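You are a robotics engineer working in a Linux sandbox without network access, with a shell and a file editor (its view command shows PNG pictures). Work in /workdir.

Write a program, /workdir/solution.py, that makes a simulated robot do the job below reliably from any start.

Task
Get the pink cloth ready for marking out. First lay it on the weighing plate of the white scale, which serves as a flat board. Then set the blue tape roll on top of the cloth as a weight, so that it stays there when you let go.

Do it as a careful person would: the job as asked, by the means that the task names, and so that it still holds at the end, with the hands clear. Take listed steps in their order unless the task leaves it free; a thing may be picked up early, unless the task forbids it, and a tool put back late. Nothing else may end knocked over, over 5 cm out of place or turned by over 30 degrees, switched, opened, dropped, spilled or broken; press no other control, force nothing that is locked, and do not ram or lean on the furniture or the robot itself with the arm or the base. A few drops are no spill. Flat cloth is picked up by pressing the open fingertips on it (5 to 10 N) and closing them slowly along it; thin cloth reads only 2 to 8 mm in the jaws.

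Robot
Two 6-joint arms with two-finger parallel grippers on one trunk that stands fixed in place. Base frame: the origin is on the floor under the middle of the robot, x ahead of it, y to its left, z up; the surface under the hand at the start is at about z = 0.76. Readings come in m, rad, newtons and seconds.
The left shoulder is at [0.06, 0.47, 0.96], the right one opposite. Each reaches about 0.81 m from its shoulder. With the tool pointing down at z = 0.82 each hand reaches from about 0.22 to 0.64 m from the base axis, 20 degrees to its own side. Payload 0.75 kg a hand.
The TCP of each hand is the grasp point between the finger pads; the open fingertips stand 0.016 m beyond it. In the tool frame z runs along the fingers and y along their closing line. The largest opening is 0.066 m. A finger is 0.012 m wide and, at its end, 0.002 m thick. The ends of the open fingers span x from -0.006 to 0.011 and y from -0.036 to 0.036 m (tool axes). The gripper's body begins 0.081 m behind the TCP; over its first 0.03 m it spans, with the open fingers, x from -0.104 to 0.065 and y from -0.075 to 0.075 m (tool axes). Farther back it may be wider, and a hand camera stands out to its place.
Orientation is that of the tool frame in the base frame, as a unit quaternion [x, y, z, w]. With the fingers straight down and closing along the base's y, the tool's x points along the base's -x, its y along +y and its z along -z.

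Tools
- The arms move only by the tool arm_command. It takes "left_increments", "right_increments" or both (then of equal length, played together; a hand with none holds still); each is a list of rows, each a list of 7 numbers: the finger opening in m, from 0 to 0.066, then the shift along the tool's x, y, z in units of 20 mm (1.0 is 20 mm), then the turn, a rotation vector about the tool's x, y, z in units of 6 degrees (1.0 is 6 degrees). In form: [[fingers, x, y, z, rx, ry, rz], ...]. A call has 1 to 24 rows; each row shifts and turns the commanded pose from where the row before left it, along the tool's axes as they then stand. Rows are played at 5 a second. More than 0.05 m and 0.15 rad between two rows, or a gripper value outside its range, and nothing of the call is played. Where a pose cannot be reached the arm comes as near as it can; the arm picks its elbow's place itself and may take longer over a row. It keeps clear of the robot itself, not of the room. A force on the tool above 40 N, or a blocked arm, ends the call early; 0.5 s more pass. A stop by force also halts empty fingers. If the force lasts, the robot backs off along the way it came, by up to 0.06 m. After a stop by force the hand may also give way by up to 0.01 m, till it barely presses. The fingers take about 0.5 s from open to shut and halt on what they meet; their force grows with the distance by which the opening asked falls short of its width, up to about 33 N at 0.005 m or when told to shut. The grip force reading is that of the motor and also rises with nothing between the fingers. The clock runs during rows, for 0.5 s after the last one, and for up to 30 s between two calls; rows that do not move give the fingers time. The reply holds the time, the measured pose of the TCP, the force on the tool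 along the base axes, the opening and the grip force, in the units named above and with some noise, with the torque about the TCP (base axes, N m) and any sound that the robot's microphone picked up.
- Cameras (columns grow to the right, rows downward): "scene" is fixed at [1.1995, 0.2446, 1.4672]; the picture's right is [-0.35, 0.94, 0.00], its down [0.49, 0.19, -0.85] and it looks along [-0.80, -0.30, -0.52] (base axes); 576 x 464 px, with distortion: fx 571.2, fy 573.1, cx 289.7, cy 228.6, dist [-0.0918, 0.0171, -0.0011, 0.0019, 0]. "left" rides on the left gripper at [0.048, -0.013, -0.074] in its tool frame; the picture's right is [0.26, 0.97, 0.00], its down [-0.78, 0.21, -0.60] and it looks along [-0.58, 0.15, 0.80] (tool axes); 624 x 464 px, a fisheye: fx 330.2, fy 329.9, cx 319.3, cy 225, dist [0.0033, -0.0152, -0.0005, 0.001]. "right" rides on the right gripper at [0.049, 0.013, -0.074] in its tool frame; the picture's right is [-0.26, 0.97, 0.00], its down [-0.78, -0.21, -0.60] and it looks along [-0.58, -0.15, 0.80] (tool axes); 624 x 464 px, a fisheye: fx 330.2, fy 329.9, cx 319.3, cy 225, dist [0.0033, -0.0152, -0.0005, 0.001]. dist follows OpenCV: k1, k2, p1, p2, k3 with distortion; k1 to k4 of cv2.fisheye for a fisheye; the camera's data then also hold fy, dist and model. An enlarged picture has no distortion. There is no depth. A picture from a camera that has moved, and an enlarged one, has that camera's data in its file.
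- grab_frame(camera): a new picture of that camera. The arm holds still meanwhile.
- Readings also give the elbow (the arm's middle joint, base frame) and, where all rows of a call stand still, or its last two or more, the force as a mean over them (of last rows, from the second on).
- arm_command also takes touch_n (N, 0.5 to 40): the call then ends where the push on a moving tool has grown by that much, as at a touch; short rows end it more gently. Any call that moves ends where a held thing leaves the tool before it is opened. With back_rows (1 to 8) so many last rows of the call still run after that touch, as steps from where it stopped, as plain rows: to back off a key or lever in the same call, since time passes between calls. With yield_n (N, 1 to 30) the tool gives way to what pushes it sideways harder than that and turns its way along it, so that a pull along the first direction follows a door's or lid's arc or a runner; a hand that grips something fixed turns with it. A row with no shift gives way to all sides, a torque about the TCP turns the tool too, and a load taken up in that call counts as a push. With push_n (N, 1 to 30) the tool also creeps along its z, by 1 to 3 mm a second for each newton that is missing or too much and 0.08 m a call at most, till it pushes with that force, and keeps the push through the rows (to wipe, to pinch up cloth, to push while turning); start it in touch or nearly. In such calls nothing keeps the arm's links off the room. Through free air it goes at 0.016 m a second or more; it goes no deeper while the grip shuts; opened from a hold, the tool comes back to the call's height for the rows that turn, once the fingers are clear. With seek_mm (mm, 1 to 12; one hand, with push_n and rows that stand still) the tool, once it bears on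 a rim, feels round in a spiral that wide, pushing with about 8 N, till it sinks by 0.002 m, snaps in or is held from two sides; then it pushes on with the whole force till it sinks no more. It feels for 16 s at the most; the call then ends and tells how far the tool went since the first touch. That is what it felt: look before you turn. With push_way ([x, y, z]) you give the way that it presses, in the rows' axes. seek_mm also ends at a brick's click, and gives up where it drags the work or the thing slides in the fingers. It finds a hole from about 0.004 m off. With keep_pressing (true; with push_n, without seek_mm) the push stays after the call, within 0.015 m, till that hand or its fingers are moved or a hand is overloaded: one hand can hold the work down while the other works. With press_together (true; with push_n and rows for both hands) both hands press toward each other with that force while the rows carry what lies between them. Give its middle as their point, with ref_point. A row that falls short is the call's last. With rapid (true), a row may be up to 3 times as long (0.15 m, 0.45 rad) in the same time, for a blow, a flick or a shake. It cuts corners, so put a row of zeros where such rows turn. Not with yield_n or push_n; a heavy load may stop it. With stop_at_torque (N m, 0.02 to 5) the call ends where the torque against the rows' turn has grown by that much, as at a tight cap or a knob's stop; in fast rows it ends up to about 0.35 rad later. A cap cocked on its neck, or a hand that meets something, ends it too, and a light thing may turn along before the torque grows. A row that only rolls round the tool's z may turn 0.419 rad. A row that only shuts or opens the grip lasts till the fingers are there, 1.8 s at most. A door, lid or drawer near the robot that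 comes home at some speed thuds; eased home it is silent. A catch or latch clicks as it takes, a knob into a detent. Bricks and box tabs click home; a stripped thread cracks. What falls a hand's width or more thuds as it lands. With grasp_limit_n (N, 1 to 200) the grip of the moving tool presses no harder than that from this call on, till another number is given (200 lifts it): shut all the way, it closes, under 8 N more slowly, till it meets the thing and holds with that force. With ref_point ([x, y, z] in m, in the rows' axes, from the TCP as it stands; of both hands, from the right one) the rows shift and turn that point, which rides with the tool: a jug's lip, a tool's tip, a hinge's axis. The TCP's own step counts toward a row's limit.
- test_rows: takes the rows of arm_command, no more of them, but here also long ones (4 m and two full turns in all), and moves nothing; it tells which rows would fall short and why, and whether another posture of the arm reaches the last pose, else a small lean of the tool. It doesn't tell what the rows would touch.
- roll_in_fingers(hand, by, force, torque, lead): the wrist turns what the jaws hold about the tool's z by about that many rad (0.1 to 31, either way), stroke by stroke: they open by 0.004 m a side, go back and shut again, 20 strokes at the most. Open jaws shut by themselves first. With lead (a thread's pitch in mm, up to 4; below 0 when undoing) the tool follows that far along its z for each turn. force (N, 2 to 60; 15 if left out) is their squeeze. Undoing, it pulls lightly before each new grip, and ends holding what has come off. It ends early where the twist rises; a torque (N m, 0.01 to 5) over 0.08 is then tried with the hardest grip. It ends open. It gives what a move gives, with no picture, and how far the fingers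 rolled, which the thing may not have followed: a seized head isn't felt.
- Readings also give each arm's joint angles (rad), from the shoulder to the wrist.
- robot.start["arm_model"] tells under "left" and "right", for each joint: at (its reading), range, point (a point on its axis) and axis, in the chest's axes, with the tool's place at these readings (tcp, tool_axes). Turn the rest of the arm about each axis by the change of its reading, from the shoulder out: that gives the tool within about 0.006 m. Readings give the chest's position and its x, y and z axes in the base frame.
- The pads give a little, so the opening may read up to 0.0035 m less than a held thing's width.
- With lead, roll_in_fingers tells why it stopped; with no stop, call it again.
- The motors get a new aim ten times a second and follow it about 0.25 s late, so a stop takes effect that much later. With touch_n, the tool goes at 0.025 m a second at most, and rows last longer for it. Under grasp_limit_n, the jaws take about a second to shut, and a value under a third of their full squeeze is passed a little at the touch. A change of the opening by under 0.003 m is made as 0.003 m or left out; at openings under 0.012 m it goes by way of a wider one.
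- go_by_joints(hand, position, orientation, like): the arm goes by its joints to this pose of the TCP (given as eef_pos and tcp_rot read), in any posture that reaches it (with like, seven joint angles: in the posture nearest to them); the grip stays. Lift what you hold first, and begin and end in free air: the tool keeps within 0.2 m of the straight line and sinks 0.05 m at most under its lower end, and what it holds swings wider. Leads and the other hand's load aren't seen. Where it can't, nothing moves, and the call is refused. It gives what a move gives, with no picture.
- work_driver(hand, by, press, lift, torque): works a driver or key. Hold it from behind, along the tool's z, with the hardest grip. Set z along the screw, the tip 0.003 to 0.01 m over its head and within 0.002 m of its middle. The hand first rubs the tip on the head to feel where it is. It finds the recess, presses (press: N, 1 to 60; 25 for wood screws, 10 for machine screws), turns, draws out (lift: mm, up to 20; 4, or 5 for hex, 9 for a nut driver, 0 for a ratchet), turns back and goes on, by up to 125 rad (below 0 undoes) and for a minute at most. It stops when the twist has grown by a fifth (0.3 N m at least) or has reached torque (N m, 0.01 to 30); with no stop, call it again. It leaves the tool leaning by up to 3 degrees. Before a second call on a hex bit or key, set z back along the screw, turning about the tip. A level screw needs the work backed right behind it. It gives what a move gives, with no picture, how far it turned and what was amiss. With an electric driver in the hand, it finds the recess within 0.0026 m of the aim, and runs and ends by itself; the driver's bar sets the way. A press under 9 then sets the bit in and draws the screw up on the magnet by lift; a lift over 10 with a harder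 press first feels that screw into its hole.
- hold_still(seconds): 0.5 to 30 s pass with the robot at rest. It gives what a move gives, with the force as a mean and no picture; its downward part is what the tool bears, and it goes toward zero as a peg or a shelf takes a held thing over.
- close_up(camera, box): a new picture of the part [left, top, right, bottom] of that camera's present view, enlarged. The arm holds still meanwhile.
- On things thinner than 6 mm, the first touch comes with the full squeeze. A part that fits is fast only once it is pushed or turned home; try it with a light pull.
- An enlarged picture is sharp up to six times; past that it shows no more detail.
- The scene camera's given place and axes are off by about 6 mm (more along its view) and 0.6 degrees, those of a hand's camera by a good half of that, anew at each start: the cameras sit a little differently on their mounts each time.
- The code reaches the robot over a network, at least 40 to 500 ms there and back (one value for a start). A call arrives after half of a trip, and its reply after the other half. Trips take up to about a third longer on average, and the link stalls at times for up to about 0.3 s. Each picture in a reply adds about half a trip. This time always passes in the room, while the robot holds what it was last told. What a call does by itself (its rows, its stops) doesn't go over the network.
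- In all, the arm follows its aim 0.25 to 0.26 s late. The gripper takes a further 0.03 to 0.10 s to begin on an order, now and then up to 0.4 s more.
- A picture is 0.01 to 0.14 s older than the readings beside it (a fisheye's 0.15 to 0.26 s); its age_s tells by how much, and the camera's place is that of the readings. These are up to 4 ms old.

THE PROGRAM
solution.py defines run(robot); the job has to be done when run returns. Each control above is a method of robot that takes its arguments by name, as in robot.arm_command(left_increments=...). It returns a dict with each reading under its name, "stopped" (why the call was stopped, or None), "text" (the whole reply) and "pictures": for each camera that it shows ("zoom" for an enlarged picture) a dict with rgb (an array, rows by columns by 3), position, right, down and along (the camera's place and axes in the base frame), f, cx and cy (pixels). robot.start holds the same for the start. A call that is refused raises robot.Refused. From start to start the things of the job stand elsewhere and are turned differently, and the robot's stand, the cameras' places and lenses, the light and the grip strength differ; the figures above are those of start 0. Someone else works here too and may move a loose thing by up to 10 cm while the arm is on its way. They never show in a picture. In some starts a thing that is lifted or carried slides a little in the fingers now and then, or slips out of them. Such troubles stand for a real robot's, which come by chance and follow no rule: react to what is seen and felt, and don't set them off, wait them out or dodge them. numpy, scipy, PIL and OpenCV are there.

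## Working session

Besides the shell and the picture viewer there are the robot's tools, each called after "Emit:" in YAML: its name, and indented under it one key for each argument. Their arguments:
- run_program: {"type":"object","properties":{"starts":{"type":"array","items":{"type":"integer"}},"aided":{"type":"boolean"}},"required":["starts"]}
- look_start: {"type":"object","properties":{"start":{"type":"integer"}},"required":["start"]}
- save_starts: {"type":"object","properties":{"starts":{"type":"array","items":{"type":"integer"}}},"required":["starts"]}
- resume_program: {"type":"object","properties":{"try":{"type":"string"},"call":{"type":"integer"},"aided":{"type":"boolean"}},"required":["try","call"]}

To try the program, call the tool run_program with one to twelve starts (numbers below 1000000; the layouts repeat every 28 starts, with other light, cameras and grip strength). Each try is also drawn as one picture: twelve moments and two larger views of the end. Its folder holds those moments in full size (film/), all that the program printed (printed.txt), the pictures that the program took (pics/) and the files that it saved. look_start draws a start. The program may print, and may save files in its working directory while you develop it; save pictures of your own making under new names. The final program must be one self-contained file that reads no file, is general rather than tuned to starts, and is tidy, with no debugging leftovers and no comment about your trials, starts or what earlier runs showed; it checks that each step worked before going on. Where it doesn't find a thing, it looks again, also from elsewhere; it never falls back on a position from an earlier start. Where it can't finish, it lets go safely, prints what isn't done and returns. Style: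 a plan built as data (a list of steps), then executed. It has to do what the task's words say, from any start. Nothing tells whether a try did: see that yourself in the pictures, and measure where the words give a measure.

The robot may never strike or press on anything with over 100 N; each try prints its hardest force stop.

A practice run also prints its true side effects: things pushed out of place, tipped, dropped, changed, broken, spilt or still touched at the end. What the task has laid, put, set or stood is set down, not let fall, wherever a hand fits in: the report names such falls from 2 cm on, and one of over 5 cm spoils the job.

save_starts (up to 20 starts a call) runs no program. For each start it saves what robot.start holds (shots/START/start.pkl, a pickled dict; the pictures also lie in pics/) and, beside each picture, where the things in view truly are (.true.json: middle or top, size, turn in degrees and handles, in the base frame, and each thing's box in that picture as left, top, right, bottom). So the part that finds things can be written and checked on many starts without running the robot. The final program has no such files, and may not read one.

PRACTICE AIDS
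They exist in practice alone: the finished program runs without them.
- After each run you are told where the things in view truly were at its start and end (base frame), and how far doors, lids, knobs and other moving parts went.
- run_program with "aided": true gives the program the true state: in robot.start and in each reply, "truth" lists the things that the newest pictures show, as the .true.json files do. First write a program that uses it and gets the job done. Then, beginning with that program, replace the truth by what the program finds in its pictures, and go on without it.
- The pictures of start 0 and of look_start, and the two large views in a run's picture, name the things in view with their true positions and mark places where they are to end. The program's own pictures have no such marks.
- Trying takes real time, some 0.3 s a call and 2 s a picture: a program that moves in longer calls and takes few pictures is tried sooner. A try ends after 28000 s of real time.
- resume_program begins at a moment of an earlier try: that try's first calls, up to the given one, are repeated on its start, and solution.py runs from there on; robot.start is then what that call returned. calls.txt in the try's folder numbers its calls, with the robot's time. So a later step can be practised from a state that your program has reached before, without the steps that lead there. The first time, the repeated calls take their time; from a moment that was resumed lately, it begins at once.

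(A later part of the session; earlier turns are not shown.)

View /workdir/runs/036_start306/film.png

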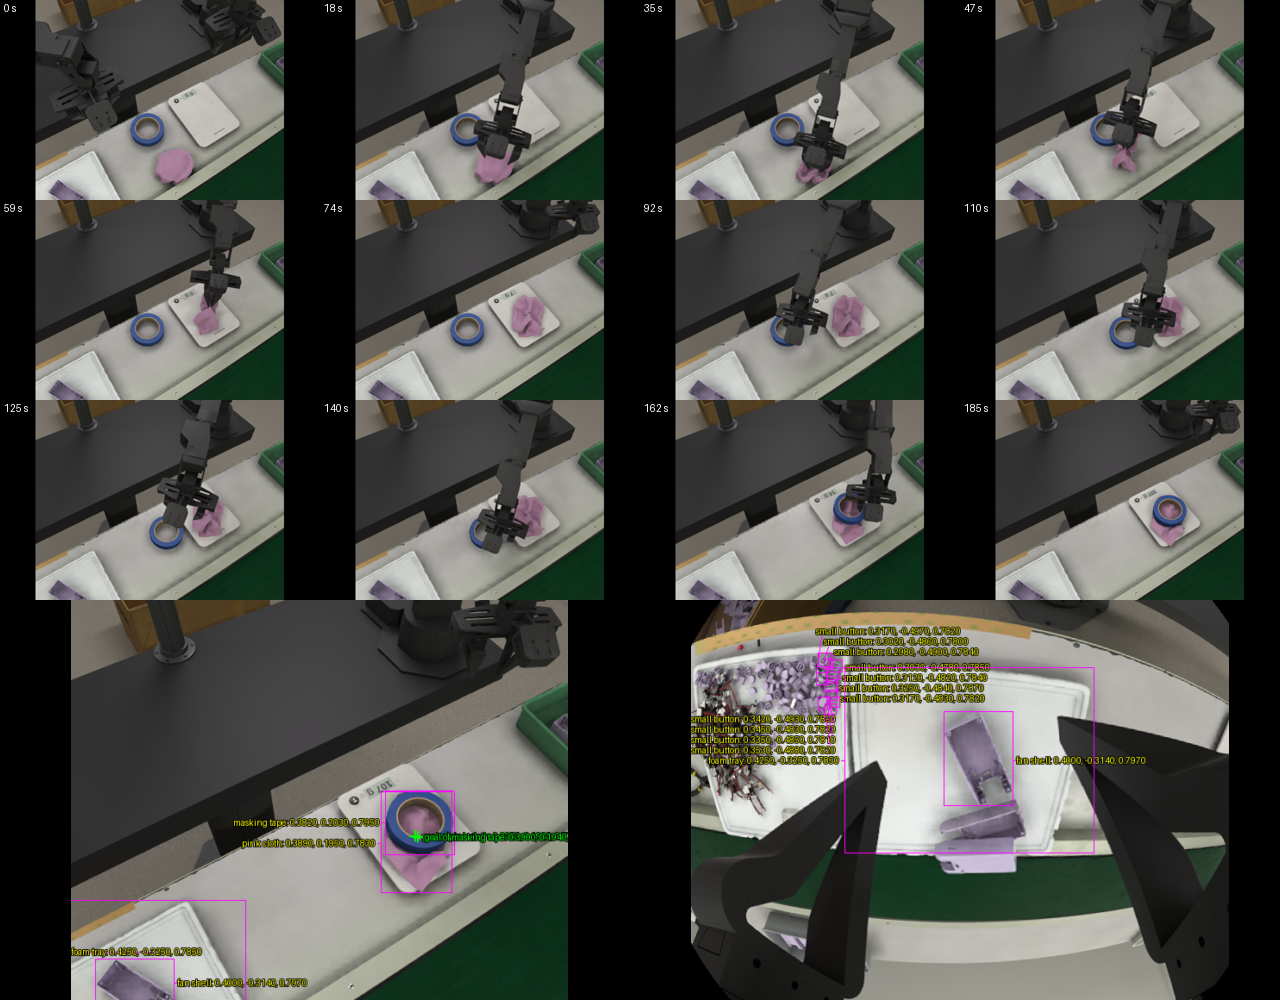

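Emit:
run_program:
  starts: [400,401,402,403,404,405,406,407,408,409,410,411]

```text
start 400: the program ran to its end; ended at 221 s after 121 calls; force stops 0; side effects: none; picture: runs/039_start400/film.png
truly, at the start (base frame, m): pink cloth middle [0.431, -0.151, 0.778], its own corners [[0.426, -0.145, 0.761], [0.451, -0.169, 0.761], [0.444, -0.145, 0.761], [0.415, -0.138, 0.761]], 31% lying open; kitchen scale pan top [0.368, 0.054, 0.778], turned -90.0 degrees; masking tape middle [0.282, -0.232, 0.772], turned -13.0 degrees; kitchen scale middle [0.35, 0.054, 0.769], turned -90.0 degrees; kitchen scale tare button middle [0.264, -0.001, 0.779], slid to -0.0 (shut 0.0, open 0.002); fan shell middle [0.479, -0.453, 0.824], turned -71.0 degrees; fan shell middle [0.442, -0.448, 0.809], turned -67.0 degrees; fan shell middle [0.351, -0.464, 0.797], turned 31.0 degrees; foam tray middle [0.375, -0.475, 0.785], turned -88.0 degrees; small button middle [0.295, -0.632, 0.782], turned 15.0 degrees; small button middle [0.275, -0.634, 0.787], turned 100.0 degrees; small button middle [0.277, -0.632, 0.783], turned 53.0 degrees
truly, at the end (base frame, m): pink cloth middle [0.379, 0.039, 0.782], its own corners [[0.381, 0.04, 0.789], [0.384, 0.041, 0.784], [0.374, 0.045, 0.786], [0.373, 0.048, 0.787]], 36% lying open; kitchen scale pan top [0.368, 0.054, 0.778], turned -90.0 degrees; masking tape middle [0.376, 0.023, 0.795], turned -37.0 degrees; fan shell middle [0.347, -0.469, 0.797], turned 29.0 degrees; wired fan shell middle [0.34, 0.46, 0.777], turned 4.0 degrees; fan shell middle [0.441, -0.455, 0.809], turned -68.0 degrees; foam tray middle [0.374, -0.481, 0.785], turned -89.0 degrees; passed tote middle [0.335, 0.49, 0.79],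 turned -92.0 degrees; fan shell middle [0.479, -0.462, 0.824], turned -74.0 degrees; small button middle [0.274, -0.635, 0.787], turned 101.0 degrees; small button middle [0.252, -0.63, 0.784], turned -120.0 degrees; small button middle [0.294, -0.634, 0.782], turned 14.0 degrees; small button middle [0.277, -0.634, 0.783], turned 54.0 degrees; small button middle [0.261, -0.633, 0.784], turned -105.0 degrees; small button middle [0.266, -0.635, 0.781], turned 2.0 degrees; small button middle [0.285, -0.637, 0.781], turned -61.0 degrees
truly, parts that move: kitchen scale tare button slides from 0 (shut) to 2 (open) mm: -0 at the start, -0 to -0 on the way, -0 at the end; socket lead turns from 0 (shut) to 105 (open) degrees: -80 at the start, -80 to -80 on the way, -80 at the end; socket lead turns from 0 (shut) to 105 (open) degrees: -80 at the start, -80 to -80 on the way, -80 at the end
Working so that the cloth lies on the weighing plate.
Working so that the tape roll rests on the cloth.
Setback: a finger met something before it was astride the roll
Working so that the tape roll rests on the cloth.
Done: the cloth lies on the plate with the tape roll on it.

start 401: the program ran to its end; ended at 178 s after 109 calls; force stops 0; side effects: none; picture: runs/039_start401/film.png
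truly, at the start (base frame, m): pink cloth middle [0.431, -0.051, 0.778], its own corners [[0.426, -0.045, 0.761], [0.451, -0.069, 0.761], [0.444, -0.045, 0.761], [0.415, -0.038, 0.761]], 31% lying open; kitchen scale pan top [0.33, 0.14, 0.778], turned -90.0 degrees; masking tape middle [0.309, -0.162, 0.772], turned 97.0 degrees; kitchen scale middle [0.312, 0.14, 0.769], turned -90.0 degrees; kitchen scale tare button middle [0.226, 0.085, 0.779], slid to -0.0 (shut 0.0, open 0.002); fan shell middle [0.35, -0.364, 0.797], turned 31.0 degrees; fan shell middle [0.442, -0.348, 0.809], turned -67.0 degrees; fan shell middle [0.479, -0.353, 0.824], turned -71.0 degrees; foam tray middle [0.375, -0.375, 0.785], turned -88.0 degrees
truly, at the end (base frame, m): pink cloth middle [0.322, 0.141, 0.783], its own corners [[0.325, 0.144, 0.78], [0.354, 0.067, 0.779], [0.316, 0.15, 0.779], [0.309, 0.19, 0.779]], 43% lying open; kitchen scale pan top [0.33, 0.14, 0.778], turned -90.0 degrees; masking tape middle [0.322, 0.134, 0.795], turned 73.0 degrees; fan shell middle [0.35, -0.364, 0.797], turned 31.0 degrees; foam tray middle [0.375, -0.375, 0.785], turned -88.0 degrees; fan shell middle [0.442, -0.348, 0.809], turned -67.0 degrees; fan shell middle [0.479, -0.353, 0.824], turned -71.0 degrees; small button middle [0.275, -0.534, 0.787], turned 100.0 degrees; small button middle [0.295, -0.533, 0.782], turned 15.0 degrees; small button middle [0.253, -0.528, 0.785], turned -121.0 degrees; small button middle [0.277, -0.532, 0.783], turned 53.0 degrees; small button middle [0.292, -0.543, 0.789], turned -38.0 degrees; small button middle [0.262, -0.532, 0.784], turned -106.0 degrees; small button middle [0.285, -0.535, 0.781], turned -62.0 degrees; small button middle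 [0.267, -0.533, 0.782], turned 1.0 degrees; small button middle [0.303, -0.538, 0.782], turned 32.0 degrees
truly, parts that move: kitchen scale tare button slides from 0 (shut) to 2 (open) mm: -0 at the start, -0 to -0 on the way, -0 at the end; socket lead turns from 0 (shut) to 105 (open) degrees: -80 at the start, -80 to -80 on the way, -80 at the end; socket lead turns from 0 (shut) to 105 (open) degrees: -80 at the start, -80 to -80 on the way, -80 at the end; socket lead turns from 0 (shut) to 105 (open) degrees: -80 at the start, -80 to -80 on the way, -80 at the end; socket lead turns from 0 (shut) to 105 (open) degrees: 0.1 at the start, 0.1 to 0.1 on the way, 0.1 at the end; socket lead turns from 0 (shut) to 105 (open) degrees: -0 at the start, -0 to -0 on the way, -0 at the end
Working so that the cloth lies on the weighing plate.
Working so that the tape roll rests on the cloth.
Done: the cloth lies on the plate with the tape roll on it.

start 402: the program ran to its end; ended at 269 s after 162 calls; force stops 0; side effects: none; picture: runs/039_start402/film.png
truly, at the start (base frame, m): pink cloth middle [0.431, -0.051, 0.778], its own corners [[0.426, -0.045, 0.761], [0.451, -0.069, 0.761], [0.444, -0.045, 0.761], [0.415, -0.038, 0.761]], 31% lying open; kitchen scale pan top [0.329, 0.14, 0.778], turned -90.0 degrees; masking tape middle [0.286, -0.103, 0.772], turned -23.0 degrees; kitchen scale middle [0.311, 0.14, 0.769], turned -90.0 degrees; kitchen scale tare button middle [0.225, 0.085, 0.779], slid to -0.0 (shut 0.0, open 0.002); fan shell middle [0.442, -0.348, 0.809], turned -67.0 degrees; fan shell middle [0.35, -0.364, 0.797], turned 31.0 degrees; fan shell middle [0.479, -0.353, 0.824], turned -71.0 degrees; foam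 tray middle [0.375, -0.375, 0.785], turned -88.0 degrees
truly, at the end (base frame, m): pink cloth middle [0.313, 0.135, 0.782], its own corners [[0.323, 0.163, 0.779], [0.277, 0.034, 0.767], [0.334, 0.092, 0.779], [0.293, 0.158, 0.779]], 48% lying open; kitchen scale pan top [0.329, 0.14, 0.778], turned -90.0 degrees; masking tape middle [0.312, 0.135, 0.794], turned -11.0 degrees; fan shell middle [0.35, -0.364, 0.797], turned 31.0 degrees; foam tray middle [0.375, -0.375, 0.785], turned -88.0 degrees; fan shell middle [0.442, -0.348, 0.809], turned -67.0 degrees; fan shell middle [0.479, -0.353, 0.824], turned -71.0 degrees; small button middle [0.275, -0.534, 0.787], turned 100.0 degrees; small button middle [0.295, -0.533, 0.782], turned 15.0 degrees; small button middle [0.277, -0.532, 0.783], turned 53.0 degrees; small button middle [0.253, -0.528, 0.785], turned -121.0 degrees; small button middle [0.292, -0.543, 0.789], turned -38.0 degrees; small button middle [0.262, -0.532, 0.784], turned -106.0 degrees; small button middle [0.285, -0.535, 0.781], turned -62.0 degrees; small button middle [0.267, -0.533, 0.782], turned 1.0 degrees; small button middle [0.303, -0.538, 0.782], turned 32.0 degrees
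truly, parts that move: kitchen scale tare button slides from 0 (shut) to 2 (open) mm: -0 at the start, -0 to -0 on the way, -0 at the end; socket lead turns from 0 (shut) to 105 (open) degrees: -80 at the start, -80 to -80 on the way, -80 at the end; socket lead turns from 0 (shut) to 105 (open) degrees: -80 at the start, -80 to -80 on the way, -80 at the end
Working so that the cloth lies on the weighing plate.
Setback: the cloth is not in the fingers
Working so that the cloth lies on the weighing plate.
Setback: the cloth is not in the fingers
Working so that the cloth lies on the weighing plate.
Working so that the tape roll rests on the cloth.
Done: the cloth lies on the plate with the tape roll on it.

start 403: the program ran to its end; ended at 152 s after 100 calls; force stops 0; side effects: none; picture: runs/039_start403/film.png
truly, at the start (base frame, m): pink cloth middle [0.431, -0.201, 0.778], its own corners [[0.426, -0.195, 0.761], [0.451, -0.219, 0.761], [0.444, -0.195, 0.761], [0.415, -0.188, 0.761]], 31% lying open; kitchen scale pan top [0.368, 0.019, 0.778], turned -90.0 degrees; masking tape middle [0.289, -0.17, 0.772], turned -153.0 degrees; kitchen scale middle [0.35, 0.019, 0.769], turned -90.0 degrees; kitchen scale tare button middle [0.264, -0.036, 0.779], slid to -0.0 (shut 0.0, open 0.002); fan shell middle [0.442, -0.498, 0.809], turned -67.0 degrees; fan shell middle [0.479, -0.503, 0.824], turned -71.0 degrees; fan shell middle [0.35, -0.514, 0.797], turned 31.0 degrees; foam tray middle [0.375, -0.525, 0.785], turned -88.0 degrees
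truly, at the end (base frame, m): pink cloth middle [0.37, 0.002, 0.782], its own corners [[0.364, 0.002, 0.781], [0.369, 0.004, 0.779], [0.373, 0.031, 0.779], [0.372, 0.019, 0.779]], 40% lying open; kitchen scale pan top [0.368, 0.019, 0.778], turned -90.0 degrees; masking tape middle [0.364, 0.001, 0.795], turned -171.0 degrees; wired fan shell middle [0.34, 0.41, 0.777], turned 4.0 degrees; passed tote middle [0.335, 0.44, 0.79], turned -92.0 degrees; fan shell middle [0.35, -0.514, 0.797], turned 31.0 degrees; fan shell middle [0.442, -0.498, 0.809], turned -67.0 degrees; foam tray middle [0.375, -0.525, 0.785], turned -88.0 degrees; fan shell middle [0.479, -0.503, 0.824], turned -71.0 degrees; small button middle [0.253, -0.678, 0.785], turned -121.0 degrees; small button middle [0.275, -0.684, 0.787], turned 100.0 degrees; small button middle [0.295, -0.683, 0.782], turned 15.0 degrees; small button middle [0.277, -0.682, 0.783], turned 53.0 degrees; small button middle [0.262, -0.682, 0.784], turned -106.0 degrees; small button middle [0.267, -0.683, 0.782], turned 1.0 degrees; kitchen scale tare button middle [0.264, -0.036, 0.779], slid to -0.0 (shut 0.0, open 0.002)
truly, parts that move: kitchen scale tare button slides from 0 (shut) to 2 (open) mm: -0 at the start, -0 to -0 on the way, -0 at the end; socket lead turns from 0 (shut) to 105 (open) degrees: -80 at the start, -80 to -80 on the way, -80 at the end; socket lead turns from 0 (shut) to 105 (open) degrees: -80 at the start, -80 to -80 on the way, -80 at the end
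Working so that the cloth lies on the weighing plate.
Working so that the tape roll rests on the cloth.
Done: the cloth lies on the plate with the tape roll on it.

start 404: the program ran to its end; ended at 151 s after 99 calls; force stops 0; side effects: none; picture: runs/039_start404/film.png
truly, at the start (base frame, m): pink cloth middle [0.481, -0.201, 0.778], its own corners [[0.476, -0.195, 0.761], [0.501, -0.219, 0.761], [0.494, -0.195, 0.761], [0.465, -0.188, 0.761]], 31% lying open; kitchen scale pan top [0.392, -0.01, 0.778], turned -90.0 degrees; masking tape middle [0.316, -0.205, 0.772], turned -86.0 degrees; kitchen scale middle [0.374, -0.01, 0.769], turned -90.0 degrees; kitchen scale tare button middle [0.288, -0.065, 0.779], slid to -0.0 (shut 0.0, open 0.002); fan shell middle [0.529, -0.503, 0.824], turned -71.0 degrees; fan shell middle [0.492, -0.498, 0.809], turned -67.0 degrees; fan shell middle [0.401, -0.514, 0.797], turned 31.0 degrees; foam tray middle [0.425, -0.525, 0.785], turned -88.0 degrees; small button middle [0.345, -0.682, 0.782], turned 15.0 degrees; small button middle [0.325, -0.684, 0.787], turned 100.0 degrees; small button middle [0.353, -0.688, 0.782], turned 32.0 degrees; small button middle [0.327, -0.682, 0.783], turned 53.0 degrees; small button middle [0.336, -0.685, 0.781], turned -62.0 degrees; small button middle [0.342, -0.693, 0.789], turned -38.0 degrees; small button middle [0.304, -0.678, 0.785], turned -121.0 degrees
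truly, at the end (base frame, m): pink cloth middle [0.396, -0.008, 0.782], its own corners [[0.406, -0.017, 0.789], [0.403, -0.005, 0.779], [0.416, 0.005, 0.779], [0.398, -0.012, 0.779]], 32% lying open; kitchen scale pan top [0.392, -0.01, 0.778], turned -90.0 degrees; masking tape middle [0.39, -0.016, 0.795], turned -108.0 degrees; socket lead middle [0.388, 0.406, 0.783], turned to -80.0 degrees (shut 0.0, open 105.0); wired fan shell middle [0.39, 0.41, 0.777], turned 4.0 degrees; passed tote middle [0.385, 0.44, 0.79], turned -92.0 degrees; socket lead middle [0.388, 0.484, 0.783], turned to -80.0 degrees (shut 0.0, open 105.0); fan shell middle [0.401, -0.514, 0.797], turned 31.0 degrees; wired fan shell middle [0.39, 0.485, 0.777], turned -2.0 degrees; foam tray middle [0.425, -0.525, 0.785], turned -88.0 degrees; fan shell middle [0.492, -0.498, 0.809], turned -67.0 degrees; fan shell middle [0.529, -0.503, 0.824], turned -71.0 degrees; kitchen scale tare button middle [0.288, -0.065, 0.779], slid to -0.0 (shut 0.0, open 0.002); small button middle [0.304, -0.678, 0.785], turned -121.0 degrees; small button middle [0.325, -0.684, 0.787], turned 100.0 degrees; small button middle [0.312, -0.682, 0.784], turned -106.0 degrees
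truly, parts that move: kitchen scale tare button slides from 0 (shut) to 2 (open) mm: -0 at the start, -0 to -0 on the way, -0 at the end; socket lead turns from 0 (shut) to 105 (open) degrees: -80 at the start, -80 to -80 on the way, -80 at the end; socket lead turns from 0 (shut) to 105 (open) degrees: -80 at the start, -80 to -80 on the way, -80 at the end
Working so that the cloth lies on the weighing plate.
Working so that the tape roll rests on the cloth.
Done: the cloth lies on the plate with the tape roll on it.

start 405: the program ran to its end; ended at 176 s after 107 calls; force stops 0; side effects: none; picture: runs/039_start405/film.png
truly, at the start (base frame, m): pink cloth middle [0.481, -0.101, 0.778], its own corners [[0.476, -0.095, 0.761], [0.501, -0.119, 0.761], [0.494, -0.095, 0.761], [0.465, -0.088, 0.761]], 31% lying open; kitchen scale pan top [0.418, 0.118, 0.778], turned -90.0 degrees; masking tape middle [0.32, -0.054, 0.772], turned 95.0 degrees; kitchen scale tare button middle [0.314, 0.063, 0.779], slid to -0.0 (shut 0.0, open 0.002); kitchen scale middle [0.4, 0.118, 0.769], turned -90.0 degrees; fan shell middle [0.4, -0.414, 0.797], turned 31.0 degrees; fan shell middle [0.492, -0.398, 0.809], turned -67.0 degrees; fan shell middle [0.529, -0.403, 0.824], turned -71.0 degrees; foam tray middle [0.425, -0.425, 0.785], turned -88.0 degrees; socket lead middle [0.388, 0.506, 0.783], turned to -80.0 degrees (shut 0.0, open 105.0); wired fan shell middle [0.39, 0.51, 0.777], turned 4.0 degrees
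truly, at the end (base frame, m): pink cloth middle [0.407, 0.119, 0.782], its own corners [[0.405, 0.118, 0.78], [0.425, 0.119, 0.779], [0.41, 0.135, 0.779], [0.406, 0.111, 0.779]], 33% lying open; kitchen scale pan top [0.418, 0.118, 0.778], turned -90.0 degrees; masking tape middle [0.407, 0.122, 0.797], turned 91.0 degrees; fan shell middle [0.4, -0.414, 0.797], turned 31.0 degrees; foam tray middle [0.425, -0.425, 0.785], turned -88.0 degrees; socket lead middle [0.388, 0.506, 0.783], turned to -80.0 degrees (shut 0.0, open 105.0); fan shell middle [0.492, -0.398, 0.809], turned -67.0 degrees; wired fan shell middle [0.39, 0.51, 0.777], turned 4.0 degrees; fan shell middle [0.529, -0.403, 0.824], turned -71.0 degrees; charging socket middle [0.414, 0.512, 0.77], turned 4.0 degrees; passed tote middle [0.385, 0.54, 0.79], turned -92.0 degrees; small button middle [0.303, -0.578, 0.785], turned -121.0 degrees; small button middle [0.325, -0.584, 0.787], turned 100.0 degrees; small button middle [0.312, -0.582, 0.784], turned -106.0 degrees; small button middle [0.327, -0.582, 0.783], turned 53.0 degrees; small button middle [0.317, -0.583, 0.782], turned 1.0 degrees
truly, parts that move: kitchen scale tare button slides from 0 (shut) to 2 (open) mm: -0 at the start, -0 to -0 on the way, -0 at the end; socket lead turns from 0 (shut) to 105 (open) degrees: -80 at the start, -80 to -0 on the way, -80 at the end; socket lead turns from 0 (shut) to 105 (open) degrees: -80 at the start, -80 to -80 on the way, -80 at the end; socket lead turns from 0 (shut) to 105 (open) degrees: -80 at the start, -80 to -80 on the way, -80 at the end
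Working so that the cloth lies on the weighing plate.
Working so that the tape roll rests on the cloth.
Done: the cloth lies on the plate with the tape roll on it.

start 406: the program ran to its end; ended at 131 s after 103 calls; force stops 0; side effects: none; picture: runs/039_start406/film.png
truly, at the start (base frame, m): pink cloth middle [0.431, -0.101, 0.778], its own corners [[0.426, -0.095, 0.761], [0.451, -0.119, 0.761], [0.444, -0.095, 0.761], [0.415, -0.088, 0.761]], 31% lying open; kitchen scale pan top [0.331, 0.09, 0.778], turned -90.0 degrees; masking tape middle [0.269, -0.098, 0.772], turned 175.0 degrees; kitchen scale tare button middle [0.227, 0.035, 0.779], slid to -0.0 (shut 0.0, open 0.002); kitchen scale middle [0.313, 0.09, 0.769], turned -90.0 degrees; fan shell middle [0.479, -0.403, 0.824], turned -71.0 degrees; fan shell middle [0.442, -0.398, 0.809], turned -67.0 degrees; fan shell middle [0.35, -0.414, 0.797], turned 31.0 degrees; foam tray middle [0.375, -0.425, 0.785], turned -88.0 degrees; small button middle [0.295, -0.583, 0.782], turned 15.0 degrees; small button middle [0.275, -0.584, 0.787], turned 100.0 degrees; small button middle [0.277, -0.582, 0.783], turned 53.0 degrees; small button middle [0.253, -0.578, 0.785], turned -121.0 degrees; small button middle [0.303, -0.588, 0.782], turned 32.0 degrees; small button middle [0.262, -0.582, 0.784], turned -106.0 degrees; small button middle [0.285, -0.585, 0.781], turned -62.0 degrees
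truly, at the end (base frame, m): pink cloth middle [0.333, 0.082, 0.782], its own corners [[0.329, 0.088, 0.782], [0.383, 0.03, 0.788], [0.317, 0.099, 0.78], [0.324, 0.094, 0.78]], 42% lying open; kitchen scale pan top [0.331, 0.09, 0.778], turned -90.0 degrees; masking tape middle [0.329, 0.095, 0.795], turned 136.0 degrees; fan shell middle [0.35, -0.414, 0.797], turned 31.0 degrees; foam tray middle [0.375, -0.425, 0.785], turned -88.0 degrees; fan shell middle [0.442, -0.398, 0.809], turned -67.0 degrees; fan shell middle [0.479, -0.403, 0.824], turned -71.0 degrees; wired fan shell middle [0.34, 0.51, 0.777], turned 4.0 degrees; charging socket middle [0.364, 0.512, 0.77], turned 4.0 degrees; passed tote middle [0.335, 0.54, 0.79], turned -92.0 degrees; small button middle [0.275, -0.584, 0.787], turned 100.0 degrees; small button middle [0.295, -0.583, 0.782], turned 15.0 degrees; small button middle [0.253, -0.578, 0.785], turned -121.0 degrees; small button middle [0.277, -0.582, 0.783], turned 53.0 degrees; small button middle [0.262, -0.582, 0.784], turned -106.0 degrees; small button middle [0.292, -0.593, 0.789], turned -38.0 degrees
truly, parts that move: kitchen scale tare button slides from 0 (shut) to 2 (open) mm: -0 at the start, -0 to -0 on the way, -0 at the end; socket lead turns from 0 (shut) to 105 (open) degrees: -80 at the start, -80 to -80 on the way, -80 at the end; socket lead turns from 0 (shut) to 105 (open) degrees: -80 at the start, -80 to -80 on the way, -80 at the end; socket lead turns from 0 (shut) to 105 (open) degrees: -80 at the start, -80 to -80 on the way, -80 at the end
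Working so that the cloth lies on the weighing plate.
Working so that the tape roll rests on the cloth.
Done: the cloth lies on the plate with the tape roll on it.

start 407: the program ran to its end; ended at 197 s after 137 calls; force stops 0; side effects: none; picture: runs/039_start407/film.png
truly, at the start (base frame, m): pink cloth middle [0.481, -0.001, 0.778], its own corners [[0.476, 0.005, 0.761], [0.501, -0.019, 0.761], [0.494, 0.005, 0.761], [0.465, 0.012, 0.761]], 31% lying open; kitchen scale pan top [0.39, 0.19, 0.778], turned -90.0 degrees; masking tape middle [0.311, 0.01, 0.772], turned -16.0 degrees; kitchen scale middle [0.372, 0.19, 0.769], turned -90.0 degrees; fan shell middle [0.4, -0.314, 0.797], turned 31.0 degrees; kitchen scale tare button middle [0.286, 0.135, 0.779], slid to -0.0 (shut 0.0, open 0.002); fan shell middle [0.492, -0.298, 0.809], turned -67.0 degrees; fan shell middle [0.529, -0.303, 0.824], turned -71.0 degrees; foam tray middle [0.425, -0.325, 0.785], turned -88.0 degrees
truly, at the end (base frame, m): pink cloth middle [0.381, 0.192, 0.785], its own corners [[0.393, 0.195, 0.798], [0.379, 0.103, 0.782], [0.405, 0.14, 0.778], [0.355, 0.199, 0.782]], 33% lying open; kitchen scale pan top [0.39, 0.19, 0.778], turned -90.0 degrees; masking tape middle [0.38, 0.184, 0.795], turned 3.0 degrees; fan shell middle [0.4, -0.314, 0.797], turned 31.0 degrees; small button middle [0.303, -0.478, 0.785], turned -121.0 degrees; small button middle [0.325, -0.484, 0.787], turned 100.0 degrees; small button middle [0.312, -0.482, 0.784], turned -106.0 degrees; small button middle [0.327, -0.482, 0.783], turned 53.0 degrees; small button middle [0.317, -0.483, 0.782], turned 1.0 degrees; small button middle [0.342, -0.493,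 0.789], turned -38.0 degrees; small button middle [0.345, -0.483, 0.782], turned 15.0 degrees; small button middle [0.298, -0.49, 0.784], turned -44.0 degrees; small button middle [0.302, -0.486, 0.78], turned -13.0 degrees; small button middle [0.335, -0.485, 0.781], turned -62.0 degrees; foam tray middle [0.425, -0.325, 0.785], turned -88.0 degrees; small button middle [0.317, -0.497, 0.782], turned -127.0 degrees
truly, parts that move: kitchen scale tare button slides from 0 (shut) to 2 (open) mm: -0 at the start, -0 to -0 on the way, -0 at the end; socket lead turns from 0 (shut) to 105 (open) degrees: -80 at the start, -80 to -80 on the way, -80 at the end; socket lead turns from 0 (shut) to 105 (open) degrees: -80 at the start, -80 to -80 on the way, -80 at the end
Working so that the cloth lies on the weighing plate.
Working so that the cloth lies on the weighing plate.
Working so that the tape roll rests on the cloth.
Done: the cloth lies on the plate with the tape roll on it.

start 408: the program ran to its end; ended at 178 s after 102 calls; force stops 0; side effects: none; picture: runs/039_start408/film.png
truly, at the start (base frame, m): pink cloth middle [0.431, -0.101, 0.778], its own corners [[0.426, -0.095, 0.761], [0.451, -0.119, 0.761], [0.444, -0.095, 0.761], [0.415, -0.088, 0.761]], 31% lying open; kitchen scale pan top [0.335, 0.09, 0.778], turned -90.0 degrees; masking tape middle [0.251, -0.184, 0.772], turned 100.0 degrees; fan shell middle [0.479, -0.403, 0.824], turned -71.0 degrees; fan shell middle [0.442, -0.398, 0.809], turned -67.0 degrees; kitchen scale middle [0.317, 0.09, 0.769], turned -90.0 degrees; fan shell middle [0.351, -0.414, 0.797], turned 31.0 degrees; foam tray middle [0.375, -0.425, 0.785], turned -88.0 degrees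; kitchen scale tare button middle [0.231, 0.035, 0.779], slid to -0.0 (shut 0.0, open 0.002); small button middle [0.295, -0.582, 0.782], turned 15.0 degrees; small button middle [0.303, -0.588, 0.782], turned 32.0 degrees; small button middle [0.292, -0.593, 0.789], turned -38.0 degrees; glue bottle middle [0.473, -0.659, 0.812], turned -93.0 degrees; small button middle [0.286, -0.585, 0.781], turned -62.0 degrees; small button middle [0.306, -0.6, 0.782], turned 49.0 degrees; dispensing tip middle [0.524, -0.661, 0.823], turned -93.0 degrees
truly, at the end (base frame, m): pink cloth middle [0.334, 0.09, 0.782], its own corners [[0.342, 0.09, 0.786], [0.357, 0.082, 0.779], [0.349, 0.105, 0.779], [0.338, 0.092, 0.779]], 39% lying open; kitchen scale pan top [0.335, 0.09, 0.778], turned -90.0 degrees; masking tape middle [0.326, 0.094, 0.795], turned 47.0 degrees; fan shell middle [0.351, -0.414, 0.797], turned 31.0 degrees; foam tray middle [0.375, -0.425, 0.785], turned -88.0 degrees; fan shell middle [0.442, -0.398, 0.809], turned -67.0 degrees; fan shell middle [0.479, -0.403, 0.824], turned -71.0 degrees; socket lead middle [0.338, 0.506, 0.783], turned to -80.0 degrees (shut 0.0, open 105.0); wired fan shell middle [0.34, 0.51, 0.777], turned 4.0 degrees; charging socket middle [0.363, 0.512, 0.77], turned 4.0 degrees; passed tote middle [0.335, 0.54, 0.79], turned -92.0 degrees; small button middle [0.275, -0.584, 0.787], turned 100.0 degrees; small button middle [0.254, -0.578, 0.785], turned -121.0 degrees; small button middle [0.295, -0.582, 0.782], turned 15.0 degrees; small button middle [0.277, -0.582, 0.783], turned 53.0 degrees; small button middle [0.262, -0.582, 0.784], turned -106.0 degrees
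truly, parts that move: kitchen scale tare button slides from 0 (shut) to 2 (open) mm: -0 at the start, -0 to -0 on the way, -0 at the end; socket lead turns from 0 (shut) to 105 (open) degrees: -80 at the start, -80 to -80 on the way, -80 at the end; socket lead turns from 0 (shut) to 105 (open) degrees: -80 at the start, -80 to -80 on the way, -80 at the end; socket lead turns from 0 (shut) to 105 (open) degrees: -80 at the start, -80 to -80 on the way, -80 at the end
Working so that the cloth lies on the weighing plate.
Working so that the tape roll rests on the cloth.
Done: the cloth lies on the plate with the tape roll on it.

start 409: the program ran to its end; ended at 150 s after 113 calls; force stops 0; side effects: none; picture: runs/039_start409/film.png
truly, at the start (base frame, m): pink cloth middle [0.431, -0.101, 0.778], its own corners [[0.426, -0.095, 0.761], [0.451, -0.119, 0.761], [0.444, -0.095, 0.761], [0.415, -0.088, 0.761]], 31% lying open; kitchen scale pan top [0.368, 0.113, 0.778], turned -90.0 degrees; masking tape middle [0.293, -0.131, 0.772], turned 99.0 degrees; kitchen scale middle [0.35, 0.113, 0.769], turned -90.0 degrees; kitchen scale tare button middle [0.264, 0.058, 0.779], slid to -0.0 (shut 0.0, open 0.002); fan shell middle [0.35, -0.414, 0.797], turned 31.0 degrees; fan shell middle [0.442, -0.398, 0.809], turned -67.0 degrees; fan shell middle [0.479, -0.403, 0.824], turned -71.0 degrees; foam tray middle [0.375, -0.425, 0.785], turned -88.0 degrees
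truly, at the end (base frame, m): pink cloth middle [0.382, 0.113, 0.784], its own corners [[0.385, 0.116, 0.781], [0.456, 0.079, 0.779], [0.388, 0.118, 0.779], [0.378, 0.124, 0.779]], 37% lying open; kitchen scale pan top [0.368, 0.113, 0.778], turned -90.0 degrees; masking tape middle [0.371, 0.123, 0.797], turned 71.0 degrees; fan shell middle [0.35, -0.414, 0.797], turned 31.0 degrees; foam tray middle [0.375, -0.425, 0.785], turned -88.0 degrees; fan shell middle [0.442, -0.398, 0.809], turned -67.0 degrees; fan shell middle [0.479, -0.403, 0.824], turned -71.0 degrees; socket lead middle [0.338, 0.506, 0.783], turned to -80.0 degrees (shut 0.0, open 105.0); wired fan shell middle [0.34, 0.51, 0.777], turned 4.0 degrees; charging socket middle [0.364, 0.512, 0.77], turned 4.0 degrees; passed tote middle [0.335, 0.54, 0.79], turned -92.0 degrees; small button middle [0.275, -0.584, 0.787], turned 100.0 degrees; small button middle [0.253, -0.578, 0.785], turned -121.0 degrees; small button middle [0.295, -0.583, 0.782], turned 15.0 degrees; small button middle [0.277, -0.582, 0.783], turned 53.0 degrees; small button middle [0.262, -0.582, 0.784], turned -106.0 degrees
truly, parts that move: kitchen scale tare button slides from 0 (shut) to 2 (open) mm: -0 at the start, -0 to -0 on the way, -0 at the end; socket lead turns from 0 (shut) to 105 (open) degrees: -80 at the start, -80 to -80 on the way, -80 at the end; socket lead turns from 0 (shut) to 105 (open) degrees: -80 at the start, -80 to -80 on the way, -80 at the end; socket lead turns from 0 (shut) to 105 (open) degrees: -80 at the start, -80 to -80 on the way, -80 at the end
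Working so that the cloth lies on the weighing plate.
Working so that the tape roll rests on the cloth.
Done: the cloth lies on the plate with the tape roll on it.

start 410: the program ran to its end; ended at 147 s after 101 calls; force stops 0; side effects: none; picture: runs/039_start410/film.png
truly, at the start (base frame, m): pink cloth middle [0.481, -0.101, 0.778], its own corners [[0.476, -0.095, 0.761], [0.501, -0.119, 0.761], [0.494, -0.095, 0.761], [0.465, -0.088, 0.761]], 31% lying open; kitchen scale pan top [0.381, 0.09, 0.778], turned -90.0 degrees; masking tape middle [0.316, -0.112, 0.772], turned -32.0 degrees; fan shell middle [0.529, -0.403, 0.824], turned -71.0 degrees; fan shell middle [0.492, -0.398, 0.809], turned -67.0 degrees; fan shell middle [0.4, -0.414, 0.797], turned 31.0 degrees; foam tray middle [0.425, -0.425, 0.785], turned -88.0 degrees; kitchen scale tare button middle [0.277, 0.035, 0.779], slid to -0.0 (shut 0.0, open 0.002); kitchen scale middle [0.363, 0.09, 0.769], turned -90.0 degrees; small button middle [0.345, -0.583, 0.782], turned 15.0 degrees; small button middle [0.353, -0.588, 0.782], turned 32.0 degrees; small button middle [0.325, -0.584, 0.787], turned 100.0 degrees; small button middle [0.327, -0.582, 0.783], turned 53.0 degrees; small button middle [0.342, -0.593, 0.789], turned -38.0 degrees; small button middle [0.335, -0.585, 0.781], turned -62.0 degrees; small button middle [0.303, -0.578, 0.785], turned -121.0 degrees
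truly, at the end (base frame, m): pink cloth middle [0.379, 0.08, 0.782], its own corners [[0.378, 0.084, 0.779], [0.383, 0.066, 0.779], [0.402, 0.095, 0.779], [0.377, 0.086, 0.779]], 41% lying open; kitchen scale pan top [0.381, 0.09, 0.778], turned -90.0 degrees; masking tape middle [0.375, 0.076, 0.796], turned -56.0 degrees; fan shell middle [0.4, -0.414, 0.797], turned 31.0 degrees; foam tray middle [0.425, -0.425, 0.785], turned -88.0 degrees; socket lead middle [0.388, 0.506, 0.783], turned to -80.0 degrees (shut 0.0, open 105.0); fan shell middle [0.492, -0.398, 0.809], turned -67.0 degrees; wired fan shell middle [0.39, 0.51, 0.777], turned 4.0 degrees; fan shell middle [0.529, -0.403, 0.824], turned -71.0 degrees; charging socket middle [0.414, 0.512, 0.77], turned 4.0 degrees; passed tote middle [0.385, 0.54, 0.79], turned -92.0 degrees; small button middle [0.303, -0.578, 0.785], turned -121.0 degrees; small button middle [0.325, -0.584, 0.787], turned 100.0 degrees; small button middle [0.312, -0.582, 0.784], turned -106.0 degrees; small button middle [0.327, -0.582, 0.783], turned 53.0 degrees; small button middle [0.317, -0.583, 0.782], turned 1.0 degrees
truly, parts that move: kitchen scale tare button slides from 0 (shut) to 2 (open) mm: -0 at the start, -0 to -0 on the way, -0 at the end; socket lead turns from 0 (shut) to 105 (open) degrees: -80 at the start, -80 to -80 on the way, -80 at the end; socket lead turns from 0 (shut) to 105 (open) degrees: -80 at the start, -80 to -80 on the way, -80 at the end; socket lead turns from 0 (shut) to 105 (open) degrees: -80 at the start, -80 to -80 on the way, -80 at the end
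Working so that the cloth lies on the weighing plate.
Working so that the tape roll rests on the cloth.
Done: the cloth lies on the plate with the tape roll on it.

start 411: the program ran to its end; ended at 144 s after 106 calls; force stops 0; side effects: none; picture: runs/039_start411/film.png
truly, at the start (base frame, m): pink cloth middle [0.431, -0.051, 0.778], its own corners [[0.426, -0.045, 0.761], [0.451, -0.069, 0.761], [0.444, -0.045, 0.761], [0.415, -0.038, 0.761]], 31% lying open; kitchen scale pan top [0.344, 0.14, 0.778], turned -90.0 degrees; masking tape middle [0.259, -0.114, 0.772], turned 120.0 degrees; kitchen scale middle [0.326, 0.14, 0.769], turned -90.0 degrees; kitchen scale tare button middle [0.24, 0.085, 0.779], slid to -0.0 (shut 0.0, open 0.002); fan shell middle [0.479, -0.353, 0.824], turned -71.0 degrees; fan shell middle [0.442, -0.348, 0.809], turned -67.0 degrees; fan shell middle [0.35, -0.364, 0.797], turned 31.0 degrees; foam tray middle [0.375, -0.375, 0.785], turned -88.0 degrees; small button middle [0.295, -0.533, 0.782], turned 15.0 degrees; small button middle [0.275, -0.534, 0.787], turned 100.0 degrees; small button middle [0.277, -0.532, 0.783], turned 53.0 degrees; small button middle [0.303, -0.538, 0.782], turned 32.0 degrees; small button middle [0.253, -0.528, 0.785], turned -121.0 degrees; small button middle [0.292, -0.543, 0.789], turned -38.0 degrees; small button middle [0.285, -0.535, 0.781], turned -62.0 degrees
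truly, at the end (base frame, m): pink cloth middle [0.344, 0.136, 0.784], its own corners [[0.332, 0.146, 0.78], [0.413, 0.075, 0.779], [0.335, 0.09, 0.779], [0.299, 0.143, 0.779]], 34% lying open; kitchen scale pan top [0.344, 0.14, 0.778], turned -90.0 degrees; masking tape middle [0.342, 0.121, 0.795], turned 88.0 degrees; fan shell middle [0.35, -0.364, 0.797], turned 31.0 degrees; foam tray middle [0.375, -0.375, 0.785], turned -88.0 degrees; fan shell middle [0.442, -0.348, 0.809], turned -67.0 degrees; fan shell middle [0.479, -0.353, 0.824], turned -71.0 degrees; small button middle [0.275, -0.534, 0.787], turned 100.0 degrees; small button middle [0.295, -0.533, 0.782], turned 15.0 degrees; small button middle [0.253, -0.528, 0.785], turned -121.0 degrees; small button middle [0.277, -0.532, 0.783], turned 53.0 degrees; small button middle [0.262, -0.532, 0.784], turned -106.0 degrees; small button middle [0.292, -0.543, 0.789], turned -38.0 degrees; small button middle [0.285, -0.535, 0.781], turned -62.0 degrees; small button middle [0.267, -0.533, 0.782], turned 1.0 degrees; small button middle [0.303, -0.538, 0.782], turned 32.0 degrees
truly, parts that move: kitchen scale tare button slides from 0 (shut) to 2 (open) mm: -0 at the start, -0 to -0 on the way, -0 at the end; socket lead turns from 0 (shut) to 105 (open) degrees: -80 at the start, -80 to -80 on the way, -80 at the end; socket lead turns from 0 (shut) to 105 (open) degrees: -80 at the start, -80 to -80 on the way, -80 at the end; socket lead turns from 0 (shut) to 105 (open) degrees: -80 at the start, -80 to -80 on the way, -80 at the end
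Working so that the cloth lies on the weighing plate.
Working so that the tape roll rests on the cloth.
Done: the cloth lies on the plate with the tape roll on it.
```

View /workdir/runs/039_start400/film.png

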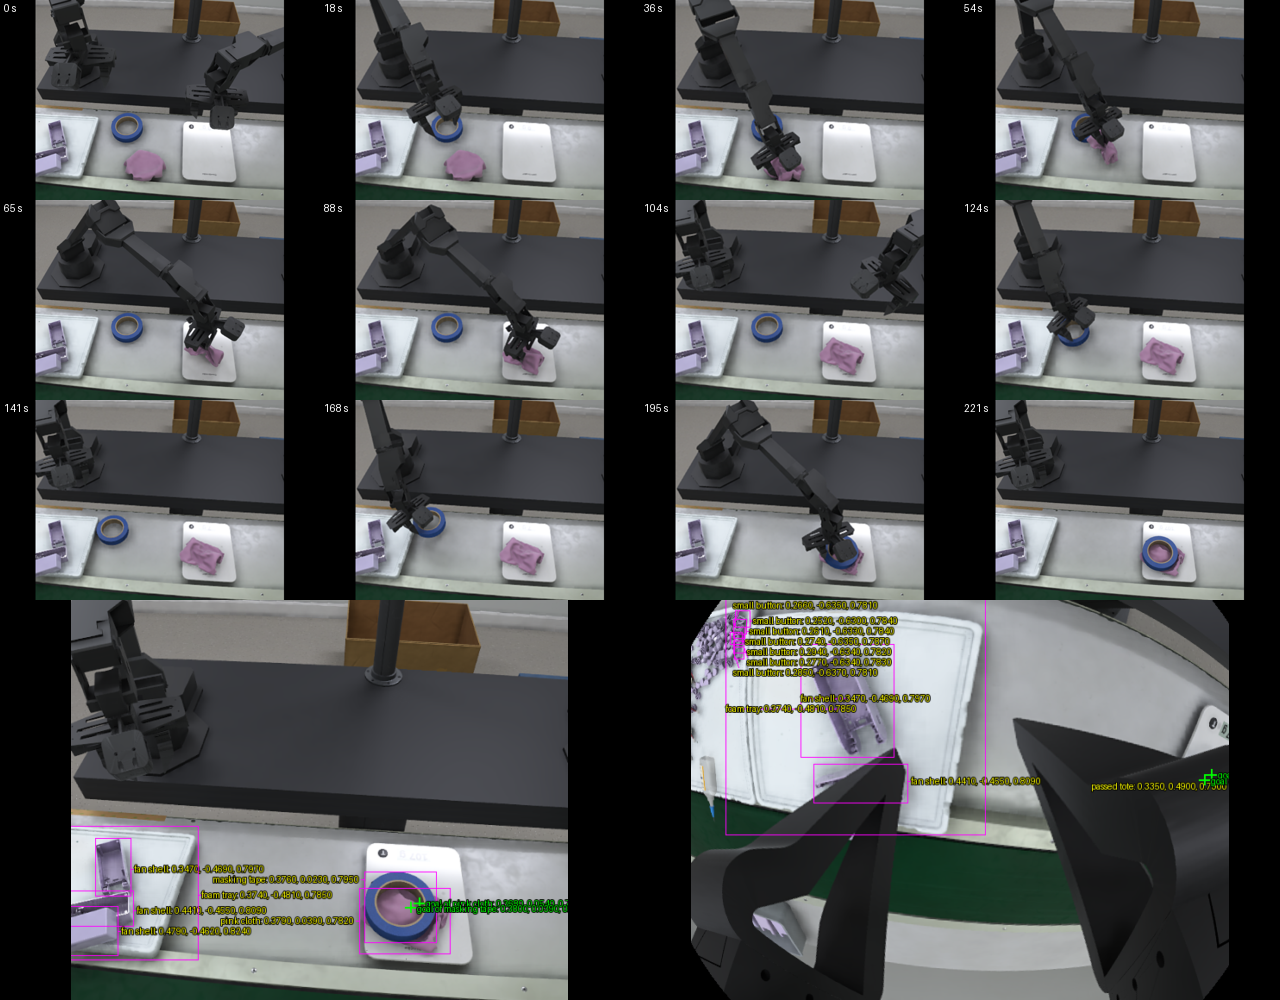

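View /workdir/runs/039_start402/film.png

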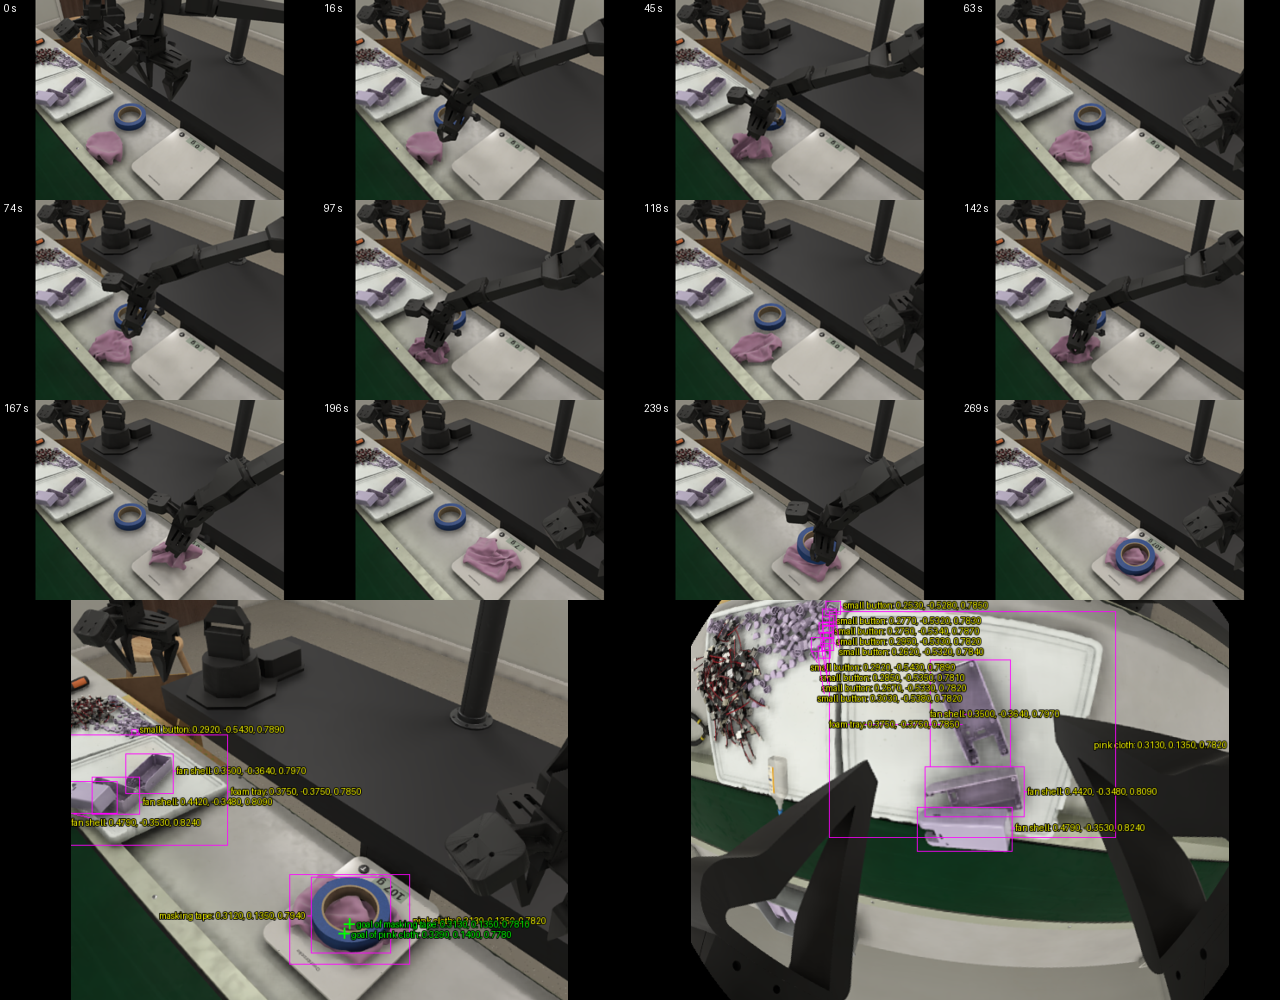

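```bash
cd /workdir && ls runs/039_start400/pics/*.png runs/039_start402/pics/*.png | xargs -n1 basename | tr '\n' ' '; cat dev/montage.py
```

```text
000_left.png 000_right.png 000_scene.png 003_scene.png 007_left.png 013_right.png 047_scene.png 061_scene.png 065_left.png 071_right.png 084_scene.png 087_left.png 093_right.png 109_right.png 123_scene.png 143_scene.png 146_left.png 000_left.png 000_right.png 000_scene.png 003_scene.png 006_left.png 012_left.png 046_scene.png 049_left.png 055_left.png 086_scene.png 089_left.png 094_left.png 123_scene.png 135_scene.png 138_left.png 143_left.png 159_left.png 170_scene.png 187_scene.png 190_left.png import pickle,sys,cv2,numpy as np
def load(i): return pickle.load(open(f'/workdir/shots/{i}/start.pkl','rb'))
def montage(ims,cols):
    h=max(i.shape[0] for i in ims); w=max(i.shape[1] for i in ims)
    rows=(len(ims)+cols-1)//cols
    M=np.zeros((rows*h,cols*w,3),np.uint8)
    for k,i in enumerate(ims):
        M[k//cols*h:k//cols*h+i.shape[0],k%cols*w:k%cols*w+i.shape[1]]=i
    return M
if __name__=='__main__':
    cam=sys.argv[1]; ids=list(map(int,sys.argv[3:]))
    ims=[]
    for i in ids:
        im=load(i)['pictures'][cam]['rgb'][:,:,::-1].copy()
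        cv2.putText(im,str(i),(5,25),0,0.8,(0,255,255),2); ims.append(im)
    cv2.imwrite(sys.argv[2],montage(ims,3))
```

```bash
cd /workdir && python3 - <<'EOF'
import cv2,numpy as np
D='runs/039_start400/pics/'
ims=[cv2.imread(D+n+'.png') for n in ('061_scene','084_scene','143_scene','071_right','093_right','109_right')]
for a,b in ((0,1),(1,2)):
    print(np.abs(ims[a].astype(int)-ims[b])[200:420,:120].mean())
ims=[cv2.resize(i,(576,428)) if i.shape[1]!=576 else i[36:] for i in ims]
cv2.imwrite('viz/a.png',np.vstack([np.hstack(ims[:3]),np.hstack(ims[3:])]))
EOF
```

```text
1.7025757575757576
11.579545454545455
```

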